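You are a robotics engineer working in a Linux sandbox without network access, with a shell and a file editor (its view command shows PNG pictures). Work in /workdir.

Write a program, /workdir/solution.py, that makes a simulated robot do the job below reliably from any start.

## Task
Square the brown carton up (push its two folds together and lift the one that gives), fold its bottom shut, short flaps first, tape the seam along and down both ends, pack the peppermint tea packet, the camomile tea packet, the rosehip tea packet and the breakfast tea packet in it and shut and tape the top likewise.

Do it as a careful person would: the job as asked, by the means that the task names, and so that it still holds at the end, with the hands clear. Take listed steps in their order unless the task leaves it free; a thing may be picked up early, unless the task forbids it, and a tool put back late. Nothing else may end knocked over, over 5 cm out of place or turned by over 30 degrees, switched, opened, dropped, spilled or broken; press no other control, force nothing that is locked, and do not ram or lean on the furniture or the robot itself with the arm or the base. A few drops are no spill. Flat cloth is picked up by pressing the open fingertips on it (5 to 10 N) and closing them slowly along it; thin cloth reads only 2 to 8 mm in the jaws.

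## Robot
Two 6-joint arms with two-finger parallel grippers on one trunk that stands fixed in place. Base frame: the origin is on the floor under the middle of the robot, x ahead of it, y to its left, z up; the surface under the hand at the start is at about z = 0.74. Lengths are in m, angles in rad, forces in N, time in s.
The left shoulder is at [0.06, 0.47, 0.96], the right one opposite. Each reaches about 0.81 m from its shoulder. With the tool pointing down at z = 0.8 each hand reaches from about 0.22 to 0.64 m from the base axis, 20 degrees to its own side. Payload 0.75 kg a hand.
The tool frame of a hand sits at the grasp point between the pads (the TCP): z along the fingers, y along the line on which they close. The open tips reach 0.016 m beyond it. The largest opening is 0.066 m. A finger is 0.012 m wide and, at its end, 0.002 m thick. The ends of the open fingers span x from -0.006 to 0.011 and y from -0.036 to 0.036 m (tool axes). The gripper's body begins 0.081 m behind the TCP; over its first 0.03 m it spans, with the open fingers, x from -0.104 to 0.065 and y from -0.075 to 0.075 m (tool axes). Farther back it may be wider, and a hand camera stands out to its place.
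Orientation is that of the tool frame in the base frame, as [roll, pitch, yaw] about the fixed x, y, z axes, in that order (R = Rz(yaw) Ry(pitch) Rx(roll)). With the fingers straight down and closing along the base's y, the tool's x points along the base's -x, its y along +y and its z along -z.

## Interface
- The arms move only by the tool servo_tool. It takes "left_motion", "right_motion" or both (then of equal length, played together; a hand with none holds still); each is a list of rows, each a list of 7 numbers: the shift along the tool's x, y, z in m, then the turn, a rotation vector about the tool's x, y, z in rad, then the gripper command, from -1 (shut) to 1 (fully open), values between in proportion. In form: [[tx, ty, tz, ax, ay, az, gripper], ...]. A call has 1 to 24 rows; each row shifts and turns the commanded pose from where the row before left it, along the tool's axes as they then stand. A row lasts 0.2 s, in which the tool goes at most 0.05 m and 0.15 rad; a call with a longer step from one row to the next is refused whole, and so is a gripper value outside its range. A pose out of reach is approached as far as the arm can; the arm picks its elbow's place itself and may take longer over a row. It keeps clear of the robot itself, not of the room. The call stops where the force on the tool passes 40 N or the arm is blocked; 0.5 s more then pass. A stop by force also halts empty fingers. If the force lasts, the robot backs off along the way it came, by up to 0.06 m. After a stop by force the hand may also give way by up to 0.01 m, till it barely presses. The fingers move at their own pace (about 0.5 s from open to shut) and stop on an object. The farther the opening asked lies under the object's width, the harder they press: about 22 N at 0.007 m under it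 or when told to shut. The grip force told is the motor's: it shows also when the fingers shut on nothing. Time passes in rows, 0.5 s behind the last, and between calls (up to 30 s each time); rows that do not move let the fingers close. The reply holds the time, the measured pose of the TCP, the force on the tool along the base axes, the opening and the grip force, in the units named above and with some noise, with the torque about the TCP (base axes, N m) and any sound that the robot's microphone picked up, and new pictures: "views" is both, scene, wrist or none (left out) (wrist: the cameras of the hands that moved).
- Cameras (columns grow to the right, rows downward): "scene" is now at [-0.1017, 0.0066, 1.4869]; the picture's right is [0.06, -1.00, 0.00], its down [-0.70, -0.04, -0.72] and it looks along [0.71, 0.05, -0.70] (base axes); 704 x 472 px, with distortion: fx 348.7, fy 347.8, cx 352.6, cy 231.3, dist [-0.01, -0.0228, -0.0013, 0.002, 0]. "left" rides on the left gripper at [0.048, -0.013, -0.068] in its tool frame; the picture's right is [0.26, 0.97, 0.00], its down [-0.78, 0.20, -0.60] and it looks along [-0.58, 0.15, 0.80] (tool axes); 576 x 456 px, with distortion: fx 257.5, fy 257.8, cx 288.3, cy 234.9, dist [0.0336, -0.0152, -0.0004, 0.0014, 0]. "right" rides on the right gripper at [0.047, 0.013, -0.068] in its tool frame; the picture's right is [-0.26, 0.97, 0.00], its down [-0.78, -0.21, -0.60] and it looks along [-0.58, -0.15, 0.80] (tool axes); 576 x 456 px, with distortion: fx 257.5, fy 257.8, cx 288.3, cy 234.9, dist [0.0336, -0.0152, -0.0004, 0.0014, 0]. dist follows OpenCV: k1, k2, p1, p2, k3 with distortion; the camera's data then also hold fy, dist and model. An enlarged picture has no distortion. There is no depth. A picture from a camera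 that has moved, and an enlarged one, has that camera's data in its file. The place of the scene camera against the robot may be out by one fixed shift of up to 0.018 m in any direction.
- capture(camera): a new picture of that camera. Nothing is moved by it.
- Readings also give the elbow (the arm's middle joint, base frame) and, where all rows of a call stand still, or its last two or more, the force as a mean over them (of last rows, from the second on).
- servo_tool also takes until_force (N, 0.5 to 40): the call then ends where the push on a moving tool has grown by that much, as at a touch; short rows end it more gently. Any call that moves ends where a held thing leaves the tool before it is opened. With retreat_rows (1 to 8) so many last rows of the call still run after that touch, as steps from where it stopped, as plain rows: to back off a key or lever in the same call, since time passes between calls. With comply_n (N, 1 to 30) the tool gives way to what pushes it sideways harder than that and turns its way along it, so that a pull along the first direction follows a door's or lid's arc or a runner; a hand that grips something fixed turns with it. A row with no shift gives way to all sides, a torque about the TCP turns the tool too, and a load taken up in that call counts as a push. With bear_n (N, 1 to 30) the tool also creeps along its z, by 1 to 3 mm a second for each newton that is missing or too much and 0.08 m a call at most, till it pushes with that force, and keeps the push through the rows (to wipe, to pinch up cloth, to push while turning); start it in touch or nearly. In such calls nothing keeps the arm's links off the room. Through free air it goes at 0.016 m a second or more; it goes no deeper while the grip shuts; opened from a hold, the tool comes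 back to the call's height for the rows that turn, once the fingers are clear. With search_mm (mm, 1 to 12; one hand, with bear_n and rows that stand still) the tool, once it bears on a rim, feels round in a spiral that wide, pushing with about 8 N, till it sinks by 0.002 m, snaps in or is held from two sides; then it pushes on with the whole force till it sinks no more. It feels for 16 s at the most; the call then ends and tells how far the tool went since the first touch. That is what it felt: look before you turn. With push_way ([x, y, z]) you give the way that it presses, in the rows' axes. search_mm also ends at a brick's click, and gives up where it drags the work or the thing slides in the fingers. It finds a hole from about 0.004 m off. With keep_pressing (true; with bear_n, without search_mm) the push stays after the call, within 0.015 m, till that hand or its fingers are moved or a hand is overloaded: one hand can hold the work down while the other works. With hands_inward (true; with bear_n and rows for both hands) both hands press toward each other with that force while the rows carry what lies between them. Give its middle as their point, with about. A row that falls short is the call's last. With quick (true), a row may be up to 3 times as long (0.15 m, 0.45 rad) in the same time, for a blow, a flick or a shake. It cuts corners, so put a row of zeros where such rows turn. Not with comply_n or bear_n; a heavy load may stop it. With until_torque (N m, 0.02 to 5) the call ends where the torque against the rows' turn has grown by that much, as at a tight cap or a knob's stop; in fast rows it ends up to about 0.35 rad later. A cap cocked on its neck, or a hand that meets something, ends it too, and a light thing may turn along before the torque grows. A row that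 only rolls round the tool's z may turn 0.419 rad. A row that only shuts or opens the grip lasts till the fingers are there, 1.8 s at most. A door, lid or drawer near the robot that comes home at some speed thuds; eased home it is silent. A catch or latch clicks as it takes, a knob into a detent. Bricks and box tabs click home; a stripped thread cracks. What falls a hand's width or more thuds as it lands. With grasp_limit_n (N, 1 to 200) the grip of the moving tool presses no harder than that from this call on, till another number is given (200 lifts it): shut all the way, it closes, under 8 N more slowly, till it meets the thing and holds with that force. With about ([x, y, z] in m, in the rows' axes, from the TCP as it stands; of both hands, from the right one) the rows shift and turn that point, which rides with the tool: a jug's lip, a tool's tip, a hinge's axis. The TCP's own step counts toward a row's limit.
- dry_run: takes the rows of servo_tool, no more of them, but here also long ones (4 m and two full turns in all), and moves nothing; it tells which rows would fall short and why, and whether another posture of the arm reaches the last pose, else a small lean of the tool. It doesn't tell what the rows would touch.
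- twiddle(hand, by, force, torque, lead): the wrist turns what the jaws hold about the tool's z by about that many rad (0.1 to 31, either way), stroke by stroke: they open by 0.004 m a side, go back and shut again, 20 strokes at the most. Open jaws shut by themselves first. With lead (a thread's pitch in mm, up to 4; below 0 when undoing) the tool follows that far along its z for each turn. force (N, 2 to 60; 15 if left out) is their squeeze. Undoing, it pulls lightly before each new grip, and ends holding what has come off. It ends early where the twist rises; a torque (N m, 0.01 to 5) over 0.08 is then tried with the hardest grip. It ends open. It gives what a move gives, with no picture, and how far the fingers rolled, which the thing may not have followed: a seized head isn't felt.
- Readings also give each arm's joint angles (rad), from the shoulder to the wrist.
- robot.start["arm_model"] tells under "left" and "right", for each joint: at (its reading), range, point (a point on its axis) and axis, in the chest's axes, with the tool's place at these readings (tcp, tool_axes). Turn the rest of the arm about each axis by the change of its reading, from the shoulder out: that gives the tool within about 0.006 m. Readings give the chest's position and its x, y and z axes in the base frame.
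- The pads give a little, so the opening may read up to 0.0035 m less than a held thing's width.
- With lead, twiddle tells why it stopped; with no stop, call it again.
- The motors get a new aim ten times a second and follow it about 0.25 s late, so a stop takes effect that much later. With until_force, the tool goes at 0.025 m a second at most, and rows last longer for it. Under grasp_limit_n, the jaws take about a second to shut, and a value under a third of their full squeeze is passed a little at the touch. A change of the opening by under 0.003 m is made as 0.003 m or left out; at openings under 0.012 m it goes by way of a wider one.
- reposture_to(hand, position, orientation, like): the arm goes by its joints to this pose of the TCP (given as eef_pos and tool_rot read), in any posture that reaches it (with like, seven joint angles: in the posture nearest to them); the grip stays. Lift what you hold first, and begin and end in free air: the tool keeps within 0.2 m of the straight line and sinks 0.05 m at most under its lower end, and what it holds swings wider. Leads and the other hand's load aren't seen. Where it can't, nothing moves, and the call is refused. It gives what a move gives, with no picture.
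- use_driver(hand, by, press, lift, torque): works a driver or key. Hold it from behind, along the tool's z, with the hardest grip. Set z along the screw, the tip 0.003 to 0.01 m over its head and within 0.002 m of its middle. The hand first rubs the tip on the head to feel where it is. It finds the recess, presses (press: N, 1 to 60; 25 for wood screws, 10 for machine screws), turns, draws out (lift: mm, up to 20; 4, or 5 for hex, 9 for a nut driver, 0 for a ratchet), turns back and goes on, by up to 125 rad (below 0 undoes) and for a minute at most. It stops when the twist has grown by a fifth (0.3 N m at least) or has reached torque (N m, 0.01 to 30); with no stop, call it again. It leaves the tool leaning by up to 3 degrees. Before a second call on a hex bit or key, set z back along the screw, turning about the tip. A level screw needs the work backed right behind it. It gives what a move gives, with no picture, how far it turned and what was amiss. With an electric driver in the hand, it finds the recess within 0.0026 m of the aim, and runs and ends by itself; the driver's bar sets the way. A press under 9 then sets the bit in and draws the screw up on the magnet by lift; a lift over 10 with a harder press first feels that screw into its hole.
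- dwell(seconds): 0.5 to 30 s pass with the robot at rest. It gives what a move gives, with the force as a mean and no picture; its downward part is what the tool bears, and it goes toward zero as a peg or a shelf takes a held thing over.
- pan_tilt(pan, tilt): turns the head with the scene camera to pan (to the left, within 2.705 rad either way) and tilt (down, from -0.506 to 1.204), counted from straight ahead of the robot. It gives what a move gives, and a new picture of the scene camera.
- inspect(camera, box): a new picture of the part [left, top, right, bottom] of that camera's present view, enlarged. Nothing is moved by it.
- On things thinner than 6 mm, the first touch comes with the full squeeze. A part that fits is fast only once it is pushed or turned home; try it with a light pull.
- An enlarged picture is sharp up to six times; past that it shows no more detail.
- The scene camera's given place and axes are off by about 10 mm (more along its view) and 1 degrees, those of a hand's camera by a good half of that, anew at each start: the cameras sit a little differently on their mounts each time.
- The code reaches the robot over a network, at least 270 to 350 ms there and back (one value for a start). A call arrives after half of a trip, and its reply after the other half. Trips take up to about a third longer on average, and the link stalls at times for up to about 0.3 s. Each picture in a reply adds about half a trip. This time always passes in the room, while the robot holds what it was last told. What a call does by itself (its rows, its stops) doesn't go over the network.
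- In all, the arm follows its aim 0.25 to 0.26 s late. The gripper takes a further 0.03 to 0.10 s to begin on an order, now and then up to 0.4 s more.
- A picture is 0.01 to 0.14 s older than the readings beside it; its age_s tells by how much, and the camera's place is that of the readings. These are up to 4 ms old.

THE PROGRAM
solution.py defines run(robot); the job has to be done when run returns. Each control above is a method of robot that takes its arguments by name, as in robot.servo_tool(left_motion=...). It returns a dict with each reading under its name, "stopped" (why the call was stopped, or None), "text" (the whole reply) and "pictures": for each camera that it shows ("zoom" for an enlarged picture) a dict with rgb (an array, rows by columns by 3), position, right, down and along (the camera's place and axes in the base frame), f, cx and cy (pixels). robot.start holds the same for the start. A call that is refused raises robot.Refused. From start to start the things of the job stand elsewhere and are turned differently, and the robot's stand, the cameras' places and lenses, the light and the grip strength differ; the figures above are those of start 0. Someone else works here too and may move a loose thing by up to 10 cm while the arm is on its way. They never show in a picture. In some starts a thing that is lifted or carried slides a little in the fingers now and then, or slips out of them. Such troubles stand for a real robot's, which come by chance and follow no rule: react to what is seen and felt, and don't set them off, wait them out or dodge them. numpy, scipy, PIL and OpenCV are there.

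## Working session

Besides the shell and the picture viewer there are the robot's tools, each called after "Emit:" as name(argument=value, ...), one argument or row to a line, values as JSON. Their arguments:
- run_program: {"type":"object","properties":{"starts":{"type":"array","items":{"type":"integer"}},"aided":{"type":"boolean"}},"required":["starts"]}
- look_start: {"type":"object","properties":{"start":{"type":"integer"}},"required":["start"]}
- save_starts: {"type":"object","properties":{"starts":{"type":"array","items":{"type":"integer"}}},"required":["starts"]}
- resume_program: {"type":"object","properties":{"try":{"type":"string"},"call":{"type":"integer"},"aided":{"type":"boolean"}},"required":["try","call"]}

Start 0 reads:
t: 0.0
left_eef_pos: [0.3696, 0.1949, 0.9886]
left_tool_rot: [3.128, -0.014, 3.14]
left_contact_force: [1.0, 0.1, 0.6]
left_moment: [0.02, 0.04, 0.01]
left_width: 0.0659
left_gripper_force: 0.0
left_joint angles: [0.728, 0.218, 0.0, 1.527, 0.0, 1.419, 0.724]
left_elbow: [0.152, 0.3878, 1.2399]
right_eef_pos: [0.2825, -0.0586, 1.0716]
right_tool_rot: [-3.121, -0.011, -3.134]
right_contact_force: [0.1, 0.8, 0.2]
right_moment: [0.04, 0.03, -0.01]
right_width: 0.0659
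right_gripper_force: 0.2
right_joint angles: [1.075, 0.431, 0.0, 0.925, 0.0, 1.81, 1.068]
right_elbow: [0.1451, -0.312, 1.2079]
chest position: [-0.0, -0.0, 0.9599]
chest axes: [[1.0, 0.0, 0.0], [0.0, 1.0, 0.0], [0.0, 0.0, 1.0]]
head pan, tilt: [0.063, 0.773]
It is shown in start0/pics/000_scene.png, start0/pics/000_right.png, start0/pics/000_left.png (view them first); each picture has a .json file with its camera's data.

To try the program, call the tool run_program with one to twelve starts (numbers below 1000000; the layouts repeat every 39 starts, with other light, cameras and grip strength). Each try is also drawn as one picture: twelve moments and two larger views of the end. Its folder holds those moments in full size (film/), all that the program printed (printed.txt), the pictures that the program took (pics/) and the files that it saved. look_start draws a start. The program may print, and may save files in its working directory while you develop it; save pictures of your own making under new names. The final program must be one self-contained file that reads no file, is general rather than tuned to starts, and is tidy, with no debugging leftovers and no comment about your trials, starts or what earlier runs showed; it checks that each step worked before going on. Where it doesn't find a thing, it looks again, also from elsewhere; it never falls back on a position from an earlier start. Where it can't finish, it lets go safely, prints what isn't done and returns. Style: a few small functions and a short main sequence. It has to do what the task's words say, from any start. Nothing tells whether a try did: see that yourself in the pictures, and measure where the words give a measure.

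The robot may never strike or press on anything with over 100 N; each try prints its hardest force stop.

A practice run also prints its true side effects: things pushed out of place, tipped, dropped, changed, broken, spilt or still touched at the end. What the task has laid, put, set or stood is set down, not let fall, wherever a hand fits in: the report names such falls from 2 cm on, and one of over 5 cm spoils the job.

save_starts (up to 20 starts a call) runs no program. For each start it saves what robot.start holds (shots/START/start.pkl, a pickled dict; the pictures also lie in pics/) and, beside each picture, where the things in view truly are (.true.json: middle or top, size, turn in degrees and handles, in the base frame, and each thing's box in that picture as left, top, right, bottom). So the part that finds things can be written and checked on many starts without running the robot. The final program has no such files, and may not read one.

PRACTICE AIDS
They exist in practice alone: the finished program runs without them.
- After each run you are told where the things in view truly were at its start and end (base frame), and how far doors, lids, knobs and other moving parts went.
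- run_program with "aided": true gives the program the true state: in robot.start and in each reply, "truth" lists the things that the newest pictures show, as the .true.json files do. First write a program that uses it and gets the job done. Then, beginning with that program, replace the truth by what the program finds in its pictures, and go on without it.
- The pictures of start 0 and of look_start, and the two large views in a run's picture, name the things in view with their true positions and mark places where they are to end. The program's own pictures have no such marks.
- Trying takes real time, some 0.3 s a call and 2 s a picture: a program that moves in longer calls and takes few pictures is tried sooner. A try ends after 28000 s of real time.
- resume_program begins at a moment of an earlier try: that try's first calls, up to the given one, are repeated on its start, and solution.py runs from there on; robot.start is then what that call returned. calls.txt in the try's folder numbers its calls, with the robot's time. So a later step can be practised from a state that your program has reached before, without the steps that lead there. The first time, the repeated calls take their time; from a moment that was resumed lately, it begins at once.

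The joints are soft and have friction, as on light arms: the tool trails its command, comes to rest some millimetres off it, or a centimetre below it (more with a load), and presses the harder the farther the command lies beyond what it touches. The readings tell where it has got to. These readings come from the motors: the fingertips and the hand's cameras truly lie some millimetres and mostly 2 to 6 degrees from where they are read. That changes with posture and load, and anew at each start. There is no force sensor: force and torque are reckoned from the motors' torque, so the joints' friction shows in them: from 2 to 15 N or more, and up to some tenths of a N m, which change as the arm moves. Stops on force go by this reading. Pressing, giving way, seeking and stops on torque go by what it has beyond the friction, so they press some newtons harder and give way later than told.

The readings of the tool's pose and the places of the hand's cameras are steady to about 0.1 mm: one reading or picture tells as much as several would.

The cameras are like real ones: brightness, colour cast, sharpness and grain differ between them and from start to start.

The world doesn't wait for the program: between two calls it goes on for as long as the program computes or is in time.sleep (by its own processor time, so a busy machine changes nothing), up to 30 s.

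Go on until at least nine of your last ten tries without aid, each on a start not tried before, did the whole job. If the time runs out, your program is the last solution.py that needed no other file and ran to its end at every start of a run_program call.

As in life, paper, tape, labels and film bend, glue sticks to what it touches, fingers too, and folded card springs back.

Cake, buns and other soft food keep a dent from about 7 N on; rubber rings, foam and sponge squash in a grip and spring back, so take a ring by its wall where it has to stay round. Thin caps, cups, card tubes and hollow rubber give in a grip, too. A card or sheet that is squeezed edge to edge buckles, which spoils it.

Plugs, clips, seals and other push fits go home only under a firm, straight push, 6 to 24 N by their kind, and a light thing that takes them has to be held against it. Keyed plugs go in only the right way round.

```bash
cd /workdir; ls -laR . | head -50; cat start0/pics/*.json; nproc; free -g; python3 -V
```

```text
.:
total 16
drwxr-xr-x  4 agent agent 4096 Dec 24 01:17 .
drwxr-xr-x 22 root  root  4096 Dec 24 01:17 ..
drwxr-xr-x  2 agent agent 4096 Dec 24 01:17 pics
drwxr-xr-x  3 agent agent 4096 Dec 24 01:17 start0

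./pics:
total 8
drwxr-xr-x 2 agent agent 4096 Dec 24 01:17 .
drwxr-xr-x 4 agent agent 4096 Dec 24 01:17 ..

./start0:
total 12
drwxr-xr-x 3 agent agent 4096 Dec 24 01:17 .
drwxr-xr-x 4 agent agent 4096 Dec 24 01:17 ..
drwxr-xr-x 2 agent agent 4096 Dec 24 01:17 pics

./start0/pics:
total 1088
drwxr-xr-x 2 agent agent   4096 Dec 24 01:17 .
drwxr-xr-x 3 agent agent   4096 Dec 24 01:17 ..
-rw-r--r-- 1 agent agent    275 Jan  1  1970 000_left.json
-rw-r--r-- 1 agent agent 339602 Jan  1  1970 000_left.png
-rw-r--r-- 1 agent agent    280 Jan  1  1970 000_right.json
-rw-r--r-- 1 agent agent 324013 Jan  1  1970 000_right.png
-rw-r--r-- 1 agent agent    275 Jan  1  1970 000_scene.json
-rw-r--r-- 1 agent agent 421988 Jan  1  1970 000_scene.png
{"position": [0.323, 0.1813, 1.0569], "right": [-0.2543, 0.967, 0.0186], "down": [0.7845, 0.1949, 0.5887], "along": [0.5656, 0.1643, -0.8081], "f": 257.5, "cx": 288.3, "cy": 234.9, "fy": 257.8, "dist": [0.0336, -0.0152, -0.0004, 0.0014, 0], "model": "radial", "age_s": 0.017}{"position": [0.2354, -0.0451, 1.1394], "right": [0.2485, 0.9684, -0.0224], "down": [0.7838, -0.1875, 0.5921], "along": [0.5692, -0.1647, -0.8055], "f": 257.5, "cx": 288.3, "cy": 234.9, "fy": 257.8, "dist": [0.0336, -0.0152, -0.0004, 0.0014, 0], "model": "radial", "age_s": 0.042}{"position": [-0.1017, 0.0066, 1.4869], "right": [0.0632, -0.998, 0.0], "down": [-0.6974, -0.0441, -0.7153], "along": [0.7139, 0.0452, -0.6988], "f": 348.7, "cx": 352.6, "cy": 231.3, "fy": 347.8, "dist": [-0.01, -0.0228, -0.0013, 0.002, 0], "model": "radial", "age_s": 0.033}2
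               total        used        free      shared  buff/cache   available
Mem:               3           0           3           0           0           3
Swap:              0           0           0
Python 3.13.15
```

View /workdir/start0/pics/000_scene.png

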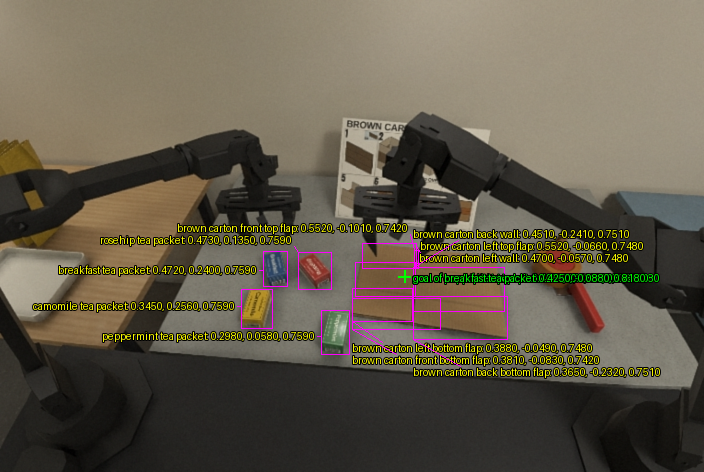

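View /workdir/start0/pics/000_right.png

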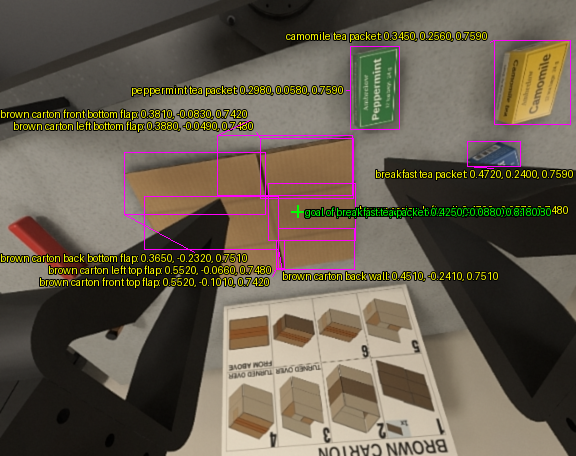

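View /workdir/start0/pics/000_left.png

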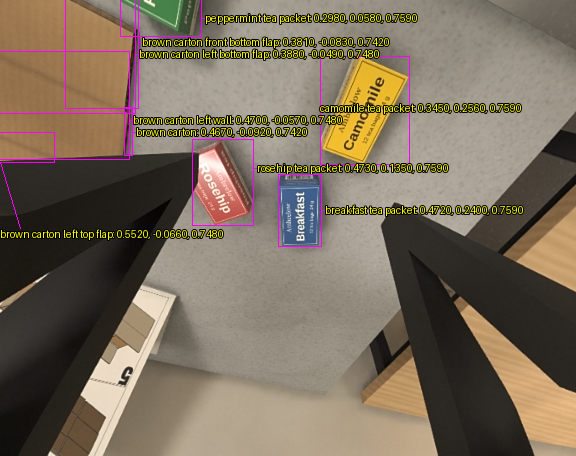

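Emit:
save_starts(
  starts=[0,1,2,3,4,5,6,7,8,9,10,11,12,13,14,15,16,17,18,19],
)

```text
shots/0: start.pkl, pics/000_scene.true.json, pics/000_right.true.json, pics/000_left.true.json
shots/1: start.pkl, pics/000_scene.true.json, pics/000_right.true.json, pics/000_left.true.json
shots/2: start.pkl, pics/000_scene.true.json, pics/000_right.true.json, pics/000_left.true.json
shots/3: start.pkl, pics/000_scene.true.json, pics/000_right.true.json, pics/000_left.true.json
shots/4: start.pkl, pics/000_scene.true.json, pics/000_right.true.json, pics/000_left.true.json
shots/5: start.pkl, pics/000_scene.true.json, pics/000_right.true.json, pics/000_left.true.json
shots/6: start.pkl, pics/000_scene.true.json, pics/000_right.true.json, pics/000_left.true.json
shots/7: start.pkl, pics/000_scene.true.json, pics/000_right.true.json, pics/000_left.true.json
shots/8: start.pkl, pics/000_scene.true.json, pics/000_right.true.json, pics/000_left.true.json
shots/9: start.pkl, pics/000_scene.true.json, pics/000_right.true.json, pics/000_left.true.json
shots/10: start.pkl, pics/000_scene.true.json, pics/000_right.true.json, pics/000_left.true.json
shots/11: start.pkl, pics/000_scene.true.json, pics/000_right.true.json, pics/000_left.true.json
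shots/12: start.pkl, pics/000_scene.true.json, pics/000_right.true.json, pics/000_left.true.json
shots/13: start.pkl, pics/000_scene.true.json, pics/000_right.true.json, pics/000_left.true.json
shots/14: start.pkl, pics/000_scene.true.json, pics/000_right.true.json, pics/000_left.true.json
shots/15: start.pkl, pics/000_scene.true.json, pics/000_right.true.json, pics/000_left.true.json
shots/16: start.pkl, pics/000_scene.true.json, pics/000_right.true.json, pics/000_left.true.json
shots/17: start.pkl, pics/000_scene.true.json, pics/000_right.true.json, pics/000_left.true.json
shots/18: start.pkl, pics/000_scene.true.json, pics/000_right.true.json, pics/000_left.true.json
shots/19: start.pkl, pics/000_scene.true.json, pics/000_right.true.json, pics/000_left.true.json
```

```bash
cd /workdir; ls -R shots/0; for f in shots/0/pics/*.true.json; do echo $f; cat $f; echo; done
```

```text
shots/0:
pics
start.pkl

shots/0/pics:
000_left.json
000_left.png
000_left.true.json
000_right.json
000_right.png
000_right.true.json
000_scene.json
000_scene.png
000_scene.true.json
shots/0/pics/000_left.true.json
{"time_s": 0.0, "things": [{"name": "brown carton", "centre": [0.467, -0.092, 0.742], "size": [0.22, 0.096, 0.004], "yaw": -96.0, "tilt": 0, "foot_top_z": [0.74, 0.743], "box": [124, 107, 132, 155]}, {"name": "peppermint tea packet", "centre": [0.298, 0.058, 0.759], "size": [0.084, 0.048, 0.038], "yaw": 175.0, "tilt": 0, "foot_top_z": [0.74, 0.778], "box": [120, -4, 201, 36]}, {"name": "brown carton inside", "top": [0.425, -0.088, 0.818], "size": [0.208, 0.138], "yaw": -96.0}, {"name": "camomile tea packet", "centre": [0.345, 0.256, 0.759], "size": [0.084, 0.048, 0.038], "yaw": -179.0, "tilt": 0, "foot_top_z": [0.74, 0.778], "box": [320, 56, 409, 164]}, {"name": "rosehip tea packet",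 "centre": [0.473, 0.135, 0.759], "size": [0.084, 0.048, 0.038], "yaw": 41.0, "tilt": 0, "foot_top_z": [0.74, 0.778], "box": [192, 139, 253, 225]}, {"name": "breakfast tea packet", "centre": [0.472, 0.24, 0.759], "size": [0.084, 0.048, 0.038], "yaw": -158.0, "tilt": 0, "foot_top_z": [0.74, 0.778], "box": [278, 174, 321, 246]}, {"name": "brown carton left bottom flap", "centre": [0.388, -0.049, 0.748], "handles": [[0.356, -0.07, 0.749]], "moves": "turns", "axis": [-0.1, -0.99, 0.03], "pivot": [0.426, -0.053, 0.748], "now": 0.0, "shut_open": [90.0, 0.0], "box": [-12, -4, 135, 113]}, {"name": "brown carton front bottom flap", "centre": [0.381, -0.083, 0.742], "handles": [[0.355, -0.045, 0.742]], "moves": "turns", "axis": [0.1, 0.99, 0.0], "pivot": [0.419, -0.087, 0.742], "now": 0.0, "shut_open": [90.0, 0.0], "box": [65, -4, 138, 108]}, {"name": "brown carton left wall", "centre": [0.47, -0.057, 0.748], "moves": "turns", "axis": [-0.99, 0.1, 0.0], "pivot": [0.462, -0.132, 0.749], "now": 2.0, "shut_open": [90.0, 0.0], "box": [-13, 51, 129, 159]}, {"name": "brown carton back bottom flap", "centre": [0.365, -0.232, 0.751], "handles": [[0.332, -0.265, 0.751]], "moves": "turns", "axis": [-0.1, -0.99, 0.0], "pivot": [0.403, -0.236, 0.751], "now": 0.0, "shut_open": [90.0, 0.0]}, {"name": "brown carton left top flap", "centre": [0.552, -0.066, 0.748], "handles": [[0.582, -0.069, 0.748]], "moves": "turns", "axis": [0.1, 0.99, -0.03], "pivot": [0.514, -0.062, 0.748], "now": 0.0, "shut_open": [90.0, 0.0], "box": [-13, 132, 54, 162]}, {"name": "brown carton back wall", "centre": [0.451, -0.241, 0.751], "moves": "turns", "axis": [-0.99, 0.1, 0.0], "pivot": [0.44, -0.351, 0.749], "now": 178.0, "shut_open": [90.0, 0.0]}, {"name": "brown carton front top flap", "centre": [0.552, -0.101, 0.742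], "handles": [[0.582, -0.104, 0.742]], "moves": "turns", "axis": [-0.1, -0.99, 0.0], "pivot": [0.515, -0.097, 0.742], "now": 0.0, "shut_open": [90.0, 0.0]}]}
shots/0/pics/000_right.true.json
{"time_s": 0.0, "things": [{"name": "brown carton", "centre": [0.467, -0.092, 0.742], "size": [0.22, 0.096, 0.004], "yaw": -96.0, "tilt": 0, "foot_top_z": [0.74, 0.743]}, {"name": "peppermint tea packet", "centre": [0.298, 0.058, 0.759], "size": [0.084, 0.048, 0.038], "yaw": 175.0, "tilt": 0, "foot_top_z": [0.74, 0.778], "box": [350, 46, 399, 129]}, {"name": "brown carton inside", "top": [0.425, -0.088, 0.818], "size": [0.208, 0.138], "yaw": -96.0}, {"name": "camomile tea packet", "centre": [0.345, 0.256, 0.759], "size": [0.084, 0.048, 0.038], "yaw": -179.0, "tilt": 0, "foot_top_z": [0.74, 0.778], "box": [494, 40, 570, 124]}, {"name": "rosehip tea packet", "centre": [0.473, 0.135, 0.759], "size": [0.084, 0.048, 0.038], "yaw": 41.0, "tilt": 0, "foot_top_z": [0.74, 0.778]}, {"name": "breakfast tea packet", "centre": [0.472, 0.24, 0.759], "size": [0.084, 0.048, 0.038], "yaw": -158.0, "tilt": 0, "foot_top_z": [0.74, 0.778], "box": [467, 141, 520, 166]}, {"name": "brown carton left bottom flap", "centre": [0.388, -0.049, 0.748], "handles": [[0.356, -0.07, 0.749]], "moves": "turns", "axis": [-0.1, -0.99, 0.03], "pivot": [0.426, -0.053, 0.748], "now": 0.0, "shut_open": [90.0, 0.0], "box": [260, 138, 353, 198]}, {"name": "brown carton front bottom flap", "centre": [0.381, -0.083, 0.742], "handles": [[0.355, -0.045, 0.742]], "moves": "turns", "axis": [0.1, 0.99, 0.0], "pivot": [0.419, -0.087, 0.742], "now": 0.0, "shut_open": [90.0, 0.0], "box": [217, 135, 352, 195]}, {"name": "brown carton left wall", "centre": [0.47, -0.057, 0.748], "moves": "turns", "axis": [-0.99, 0.1, 0.0], "pivot": [0.462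, -0.132, 0.749], "now": 2.0, "shut_open": [90.0, 0.0], "box": [268, 183, 355, 240]}, {"name": "brown carton back bottom flap", "centre": [0.365, -0.232, 0.751], "handles": [[0.332, -0.265, 0.751]], "moves": "turns", "axis": [-0.1, -0.99, 0.0], "pivot": [0.403, -0.236, 0.751], "now": 0.0, "shut_open": [90.0, 0.0], "box": [124, 152, 265, 214]}, {"name": "brown carton left top flap", "centre": [0.552, -0.066, 0.748], "handles": [[0.582, -0.069, 0.748]], "moves": "turns", "axis": [0.1, 0.99, -0.03], "pivot": [0.514, -0.062, 0.748], "now": 0.0, "shut_open": [90.0, 0.0], "box": [278, 228, 354, 269]}, {"name": "brown carton back wall", "centre": [0.451, -0.241, 0.751], "moves": "turns", "axis": [-0.99, 0.1, 0.0], "pivot": [0.44, -0.351, 0.749], "now": 178.0, "shut_open": [90.0, 0.0], "box": [144, 196, 278, 249]}, {"name": "brown carton front top flap", "centre": [0.552, -0.101, 0.742], "handles": [[0.582, -0.104, 0.742]], "moves": "turns", "axis": [-0.1, -0.99, 0.0], "pivot": [0.515, -0.097, 0.742], "now": 0.0, "shut_open": [90.0, 0.0], "box": [276, 240, 284, 268]}]}
shots/0/pics/000_scene.true.json
{"time_s": 0.0, "things": [{"name": "brown carton", "centre": [0.467, -0.092, 0.742], "size": [0.22, 0.096, 0.004], "yaw": -96.0, "tilt": 0, "foot_top_z": [0.74, 0.743]}, {"name": "peppermint tea packet", "centre": [0.298, 0.058, 0.759], "size": [0.084, 0.048, 0.038], "yaw": 175.0, "tilt": 0, "foot_top_z": [0.74, 0.778], "box": [321, 310, 349, 354]}, {"name": "brown carton inside", "top": [0.425, -0.088, 0.818], "size": [0.208, 0.138], "yaw": -96.0}, {"name": "camomile tea packet", "centre": [0.345, 0.256, 0.759], "size": [0.084, 0.048, 0.038], "yaw": -179.0, "tilt": 0, "foot_top_z": [0.74, 0.778], "box": [241, 289, 272, 328]}, {"name": "rosehip tea packet", "centre": [0.473, 0.135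, 0.759], "size": [0.084, 0.048, 0.038], "yaw": 41.0, "tilt": 0, "foot_top_z": [0.74, 0.778], "box": [298, 252, 331, 289]}, {"name": "breakfast tea packet", "centre": [0.472, 0.24, 0.759], "size": [0.084, 0.048, 0.038], "yaw": -158.0, "tilt": 0, "foot_top_z": [0.74, 0.778], "box": [263, 251, 287, 286]}, {"name": "brown carton left bottom flap", "centre": [0.388, -0.049, 0.748], "handles": [[0.356, -0.07, 0.749]], "moves": "turns", "axis": [-0.1, -0.99, 0.03], "pivot": [0.426, -0.053, 0.748], "now": 0.0, "shut_open": [90.0, 0.0], "box": [352, 288, 412, 321]}, {"name": "brown carton front bottom flap", "centre": [0.381, -0.083, 0.742], "handles": [[0.355, -0.045, 0.742]], "moves": "turns", "axis": [0.1, 0.99, 0.0], "pivot": [0.419, -0.087, 0.742], "now": 0.0, "shut_open": [90.0, 0.0], "box": [352, 298, 440, 329]}, {"name": "brown carton left wall", "centre": [0.47, -0.057, 0.748], "moves": "turns", "axis": [-0.99, 0.1, 0.0], "pivot": [0.462, -0.132, 0.749], "now": 2.0, "shut_open": [90.0, 0.0], "box": [355, 262, 415, 296]}, {"name": "brown carton back bottom flap", "centre": [0.365, -0.232, 0.751], "handles": [[0.332, -0.265, 0.751]], "moves": "turns", "axis": [-0.1, -0.99, 0.0], "pivot": [0.403, -0.236, 0.751], "now": 0.0, "shut_open": [90.0, 0.0], "box": [413, 296, 507, 339]}, {"name": "brown carton left top flap", "centre": [0.552, -0.066, 0.748], "handles": [[0.582, -0.069, 0.748]], "moves": "turns", "axis": [0.1, 0.99, -0.03], "pivot": [0.514, -0.062, 0.748], "now": 0.0, "shut_open": [90.0, 0.0], "box": [362, 243, 416, 268]}, {"name": "brown carton back wall", "centre": [0.451, -0.241, 0.751], "moves": "turns", "axis": [-0.99, 0.1, 0.0], "pivot": [0.44, -0.351, 0.749], "now": 178.0, "shut_open": [90.0, 0.0], "box": [413, 267, 504, 311]}, {"name": "brown carton front top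 flap", "centre": [0.552, -0.101, 0.742], "handles": [[0.582, -0.104, 0.742]], "moves": "turns", "axis": [-0.1, -0.99, 0.0], "pivot": [0.515, -0.097, 0.742], "now": 0.0, "shut_open": [90.0, 0.0], "box": [414, 250, 418, 268]}]}
```

```bash
cd /workdir; python3 -c "
import pickle,json
s=pickle.load(open('shots/0/start.pkl','rb'))
for k,v in s.items():
    if k=='pictures':
        for c,p in v.items(): print(c,{a:(b if a!='rgb' else b.shape) for a,b in p.items()})
    else: print(k,':',v)
"
python3 -c "
from PIL import Image
ims=[Image.open(f'/workdir/shots/{i}/pics/000_scene.png') for i in range(12)]
W,H=ims[0].size
print([im.size for im in ims])
M=Image.new('RGB',(W*3,H*4))
for i,im in enumerate(ims): M.paste(im,((i%3)*W,(i//3)*H))
M.save('/tmp/m.png')
"; pip list 2>/dev/null
```

```text
stopped : None
text : t: 0.0
left_eef_pos: [0.3696, 0.1949, 0.9886]
left_tool_rot: [3.128, -0.014, 3.14]
left_contact_force: [1.0, 0.1, 0.6]
left_moment: [0.02, 0.04, 0.01]
left_width: 0.0659
left_gripper_force: 0.0
left_joint angles: [0.728, 0.218, 0.0, 1.527, 0.0, 1.419, 0.724]
left_elbow: [0.152, 0.3878, 1.2399]
right_eef_pos: [0.2825, -0.0586, 1.0716]
right_tool_rot: [-3.121, -0.011, -3.134]
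right_contact_force: [0.1, 0.8, 0.2]
right_moment: [0.04, 0.03, -0.01]
right_width: 0.0659
right_gripper_force: 0.2
right_joint angles: [1.075, 0.431, 0.0, 0.925, 0.0, 1.81, 1.068]
right_elbow: [0.1451, -0.312, 1.2079]
chest position: [-0.0, -0.0, 0.9599]
chest axes: [[1.0, 0.0, 0.0], [0.0, 1.0, 0.0], [0.0, 0.0, 1.0]]
head pan, tilt: [0.063, 0.773]
t : 0.0
left_eef_pos : [0.3696, 0.1949, 0.9886]
left_tool_rot : [3.128, -0.014, 3.14]
left_contact_force : [1.0, 0.1, 0.6]
left_moment : [0.02, 0.04, 0.01]
left_width : 0.0659
left_gripper_force : 0.0
left_joint angles : [0.728, 0.218, 0.0, 1.527, 0.0, 1.419, 0.724]
left_elbow : [0.152, 0.3878, 1.2399]
right_eef_pos : [0.2825, -0.0586, 1.0716]
right_tool_rot : [-3.121, -0.011, -3.134]
right_contact_force : [0.1, 0.8, 0.2]
right_moment : [0.04, 0.03, -0.01]
right_width : 0.0659
right_gripper_force : 0.2
right_joint angles : [1.075, 0.431, 0.0, 0.925, 0.0, 1.81, 1.068]
right_elbow : [0.1451, -0.312, 1.2079]
chest position : [-0.0, -0.0, 0.9599]
chest axes : [[1.0, 0.0, 0.0], [0.0, 1.0, 0.0], [0.0, 0.0, 1.0]]
head pan, tilt : [0.063, 0.773]
scene {'position': array([-0.1017,  0.0066,  1.4869]), 'right': array([ 0.0632, -0.998 ,  0.    ]), 'down': array([-0.6974, -0.0441, -0.7153]), 'along': array([ 0.7139,  0.0452, -0.6988]), 'f': 348.7, 'cx': 352.6, 'cy': 231.3, 'fy': 347.8, 'dist': array([-0.01  , -0.0228, -0.0013,  0.002 ,  0.    ]), 'model': 'radial', 'age_s': 0.033, 'rgb': (472, 704, 3)}
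right {'position': array([ 0.2354, -0.0451,  1.1394]), 'right': array([ 0.2485,  0.9684, -0.0224]), 'down': array([ 0.7838, -0.1875,  0.5921]), 'along': array([ 0.5692, -0.1647, -0.8055]), 'f': 257.5, 'cx': 288.3, 'cy': 234.9, 'fy': 257.8, 'dist': array([ 0.0336, -0.0152, -0.0004,  0.0014,  0.    ]), 'model': 'radial', 'age_s': 0.042, 'rgb': (456, 576, 3)}
left {'position': array([0.323 , 0.1813, 1.0569]), 'right': array([-0.2543,  0.967 ,  0.0186]), 'down': array([0.7845, 0.1949, 0.5887]), 'along': array([ 0.5656,  0.1643, -0.8081]), 'f': 257.5, 'cx': 288.3, 'cy': 234.9, 'fy': 257.8, 'dist': array([ 0.0336, -0.0152, -0.0004,  0.0014,  0.    ]), 'model': 'radial', 'age_s': 0.017, 'rgb': (456, 576, 3)}
arm_model : {'left': {'at': [0.7271, 0.21747, 0.0, 1.52681, -0.0007, 1.41843, 0.72396], 'range': [[-3.05433, 3.05433], [-1.81514, 1.22173], [0.0, 0.0], [0.03491, 3.10669], [-3.05433, 3.05433], [-1.8326, 2.19911], [-3.05433, 3.05433]], 'point': [[0.06, 0.47, -0.048], [0.06, 0.47, 0.0], [0.06, 0.47, 0.0], [0.1518, 0.3883, 0.2801], [0.299, 0.2574, 0.2456], [0.3726, 0.1919, 0.2283], [0.371, 0.1934, 0.1236]], 'axis': [[0.0, 0.0, -1.0], [0.6647, 0.7471, 0.0], [0.0, 0.0, 0.0], [0.6647, 0.7471, 0.0], [-0.7359, 0.6547, 0.1726], [0.6648, 0.747, 0.0007], [0.0153, -0.0145, 0.9998]], 'slides': [False, False, False, False, False, False, False], 'tcp': [0.3696, 0.1948, 0.0286], 'tool_axes': [[-0.9999, 0.0023, 0.0145], [0.0026, 0.9999, 0.0145], [-0.0145, 0.0145, -0.9998]]}, 'right': {'at': [1.07477, 0.43127, 0.0, 0.9252, 0.00035, 1.80956, 1.06744], 'range': [[-3.05433, 3.05433], [-1.81514, 1.22173], [0.0, 0.0], [0.03491, 3.10669], [-3.05433, 3.05433], [-1.8326, 2.19911], [-3.05433, 3.05433]], 'point': [[0.06, -0.47, -0.0481], [0.06, -0.47, 0.0], [0.06, -0.47, 0.0], [0.1454, -0.3121, 0.2476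], [0.2384, -0.1403, 0.2902], [0.285, -0.0543, 0.3114], [0.2837, -0.0565, 0.2067]], 'axis': [[0.0, 0.0, 1.0], [-0.8795, 0.4759, 0.0], [0.0, 0.0, 0.0], [-0.8795, 0.4759, 0.0], [0.4651, 0.8594, 0.2127], [-0.8795, 0.4759, 0.0004], [-0.0119, -0.0213, -0.9997]], 'slides': [False, False, False, False, False, False, False], 'tcp': [0.2826, -0.0586, 0.1117], 'tool_axes': [[-0.9999, -0.0065, 0.0113], [-0.0068, 0.9998, -0.0212], [-0.0111, -0.0213, -0.9997]]}}
[(704, 472), (704, 472), (704, 472), (704, 472), (704, 472), (704, 472), (704, 472), (704, 472), (704, 472), (704, 472), (704, 472), (704, 472)]
```

View /tmp/m.png

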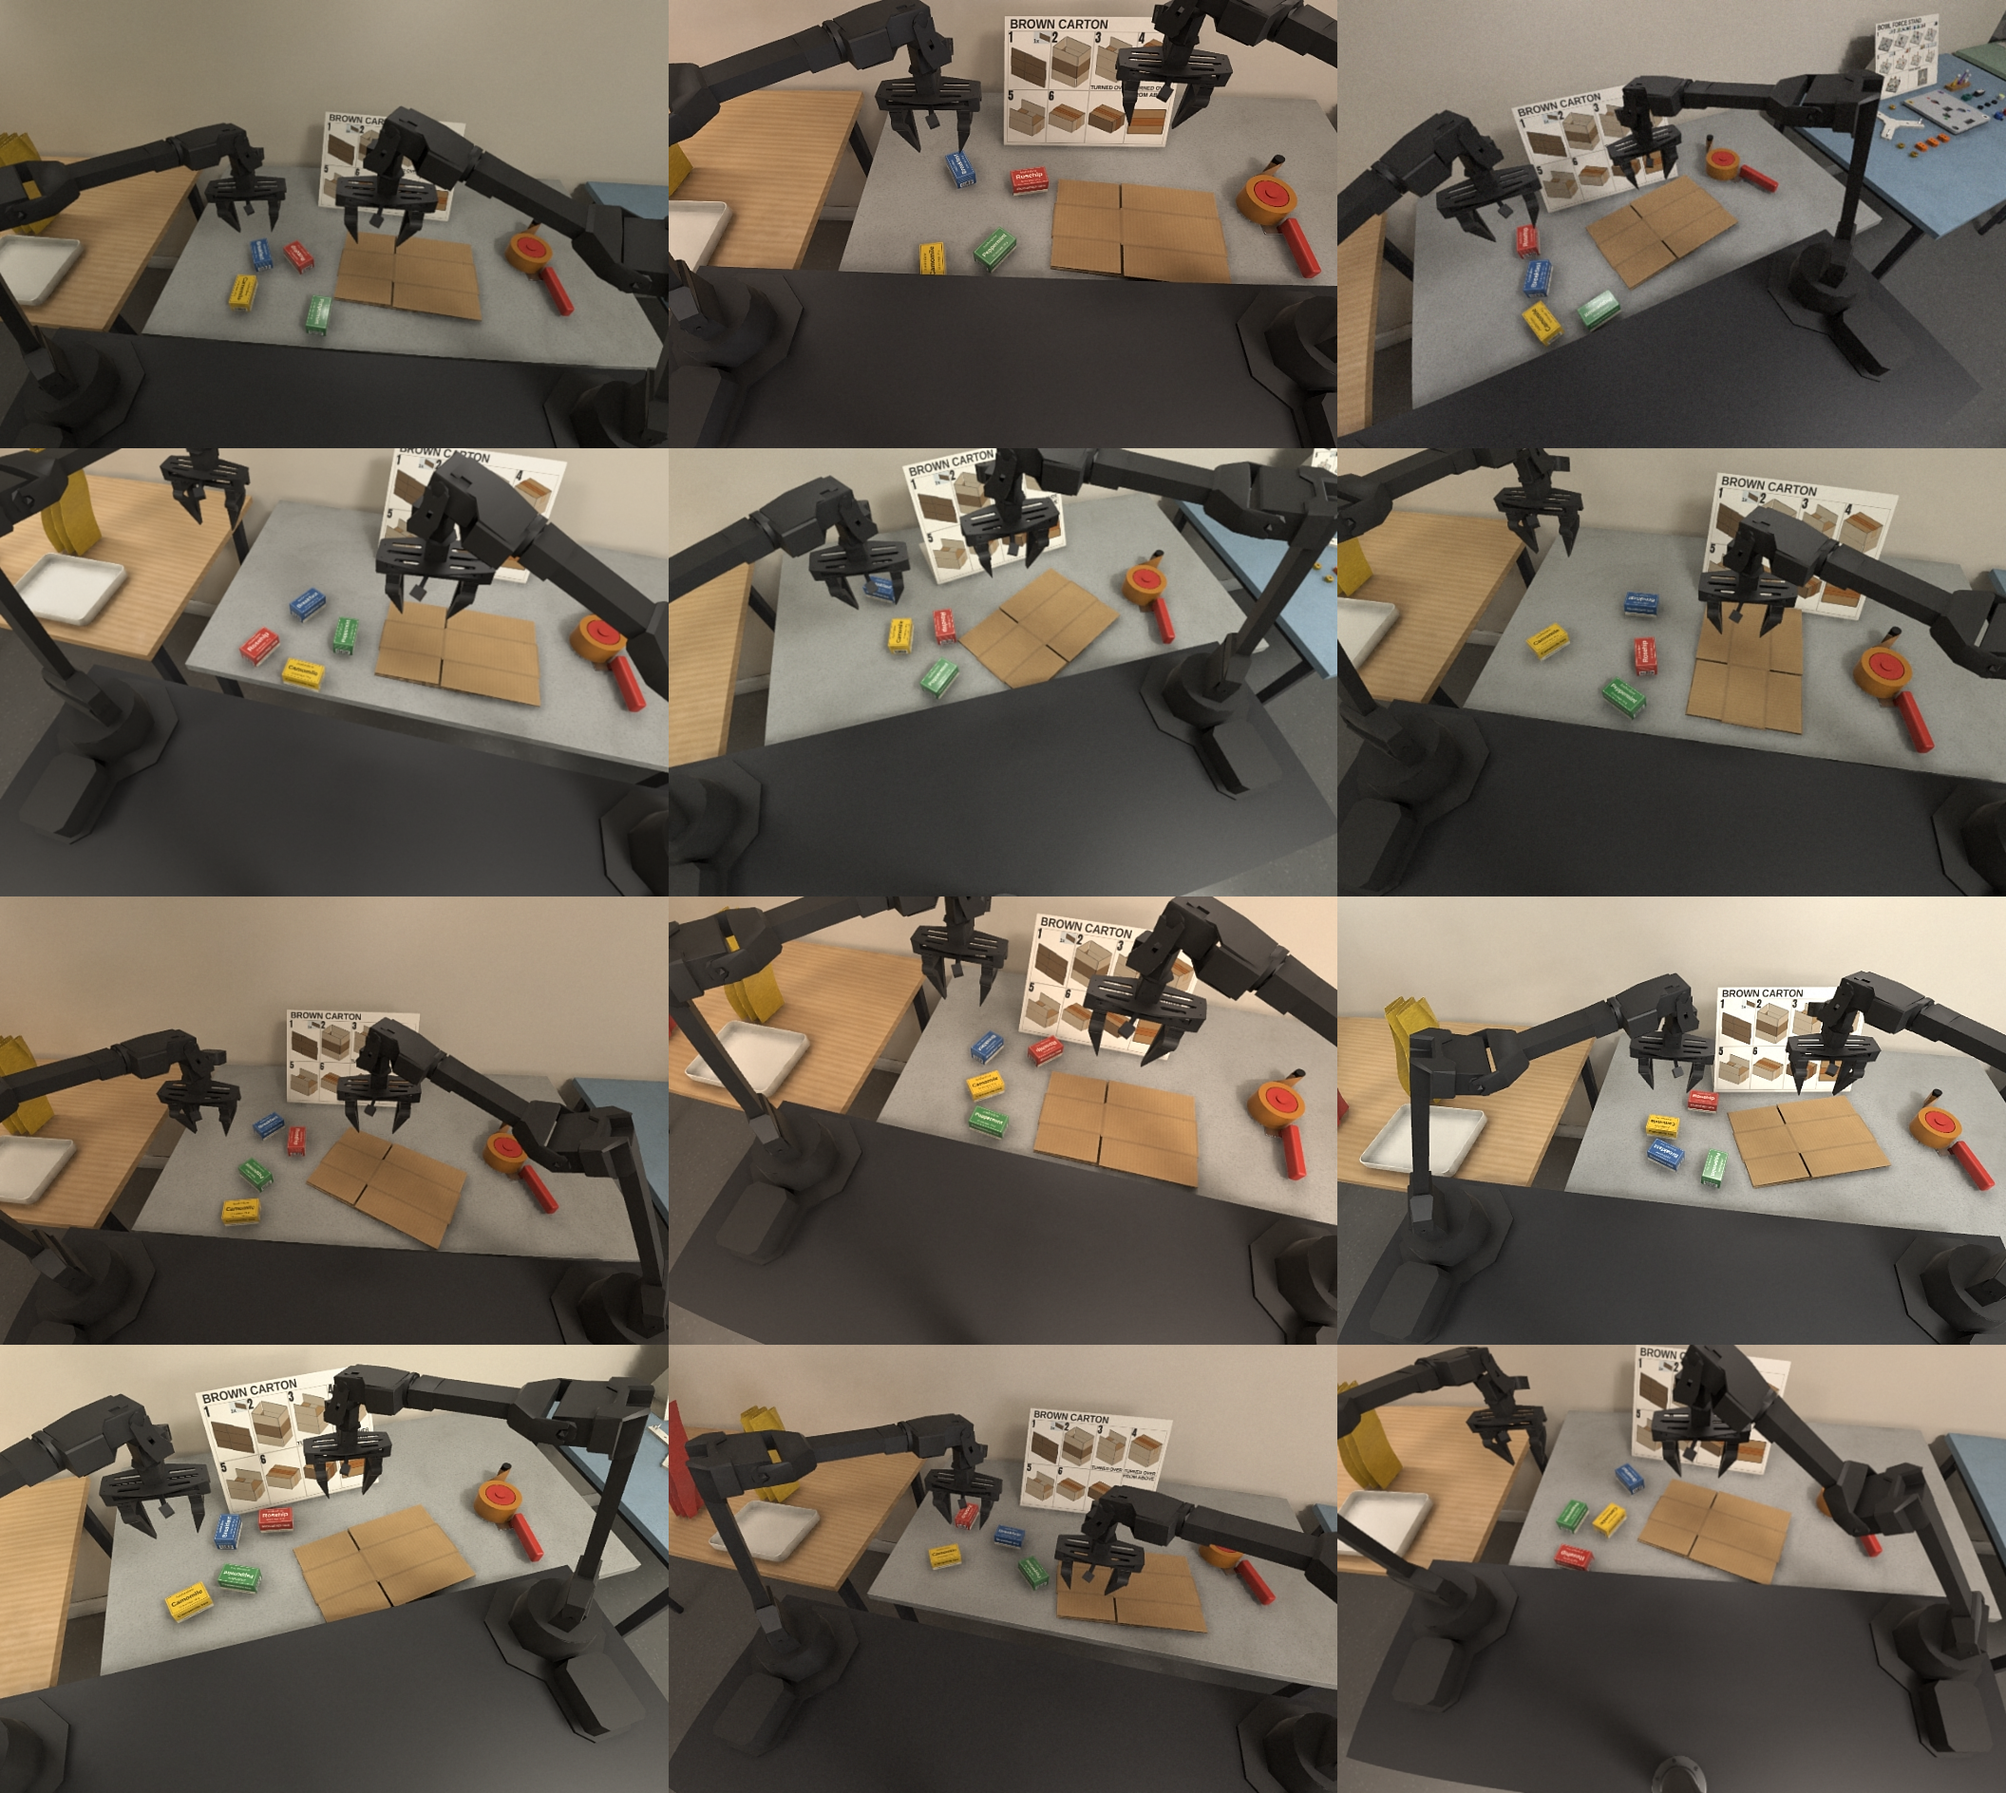

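Emit:
save_starts(
  starts=[20,21,22,23,24,25,26,27,28,29,30,31,32,33,34,35,36,37,38],
)

```text
shots/20: start.pkl, pics/000_scene.true.json, pics/000_right.true.json, pics/000_left.true.json
shots/21: start.pkl, pics/000_scene.true.json, pics/000_right.true.json, pics/000_left.true.json
shots/22: start.pkl, pics/000_scene.true.json, pics/000_right.true.json, pics/000_left.true.json
shots/23: start.pkl, pics/000_scene.true.json, pics/000_right.true.json, pics/000_left.true.json
shots/24: start.pkl, pics/000_scene.true.json, pics/000_right.true.json, pics/000_left.true.json
shots/25: start.pkl, pics/000_scene.true.json, pics/000_right.true.json, pics/000_left.true.json
shots/26: start.pkl, pics/000_scene.true.json, pics/000_right.true.json, pics/000_left.true.json
shots/27: start.pkl, pics/000_scene.true.json, pics/000_right.true.json, pics/000_left.true.json
shots/28: start.pkl, pics/000_scene.true.json, pics/000_right.true.json, pics/000_left.true.json
shots/29: start.pkl, pics/000_scene.true.json, pics/000_right.true.json, pics/000_left.true.json
shots/30: start.pkl, pics/000_scene.true.json, pics/000_right.true.json, pics/000_left.true.json
shots/31: start.pkl, pics/000_scene.true.json, pics/000_right.true.json, pics/000_left.true.json
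shots/32: start.pkl, pics/000_scene.true.json, pics/000_right.true.json, pics/000_left.true.json
shots/33: start.pkl, pics/000_scene.true.json, pics/000_right.true.json, pics/000_left.true.json
shots/34: start.pkl, pics/000_scene.true.json, pics/000_right.true.json, pics/000_left.true.json
shots/35: start.pkl, pics/000_scene.true.json, pics/000_right.true.json, pics/000_left.true.json
shots/36: start.pkl, pics/000_scene.true.json, pics/000_right.true.json, pics/000_left.true.json
shots/37: start.pkl, pics/000_scene.true.json, pics/000_right.true.json, pics/000_left.true.json
shots/38: start.pkl, pics/000_scene.true.json, pics/000_right.true.json, pics/000_left.true.json
```

```bash
cd /workdir; cat > /tmp/tab.py <<'E'
import json,glob,pickle
names=set()
for s in range(39):
    T={}
    for f in glob.glob(f'shots/{s}/pics/*.true.json'):
        for t in json.load(open(f))['things']: T[t['name']]=t
    names|=set(T)
    st=pickle.load(open(f'shots/{s}/start.pkl','rb'))
    c=T['brown carton']
    g=[t for n,t in T.items() if 'tape' in n]
    print(s,c['centre'],c['size'],c['yaw'],'|',[ (t['name'],t.get('centre'),t.get('yaw')) for t in g][:1], st['pictures']['scene']['position'],st['pictures']['scene']['f'],st['chest position'][2])
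print(names)
E
python3 /tmp/tab.py
```

```text
0 [0.467, -0.092, 0.742] [0.22, 0.096, 0.004] -96.0 | [] [-0.1017  0.0066  1.4869] 348.7 0.9599
1 [0.355, -0.191, 0.742] [0.22, 0.096, 0.004] -96.0 | [] [-0.1172  0.0038  1.4673] 398.4 0.9601
2 [0.421, -0.198, 0.742] [0.22, 0.096, 0.004] -80.0 | [('red tape gun', [0.533, -0.572, 0.769], 20.0)] [-0.1186 -0.043   1.4769] 337.8 0.96Traceback (most recent call last):
  File "/tmp/tab.py", line 9, in <module>
    c=T['brown carton']
      ~^^^^^^^^^^^^^^^^
KeyError: 'brown carton'
```

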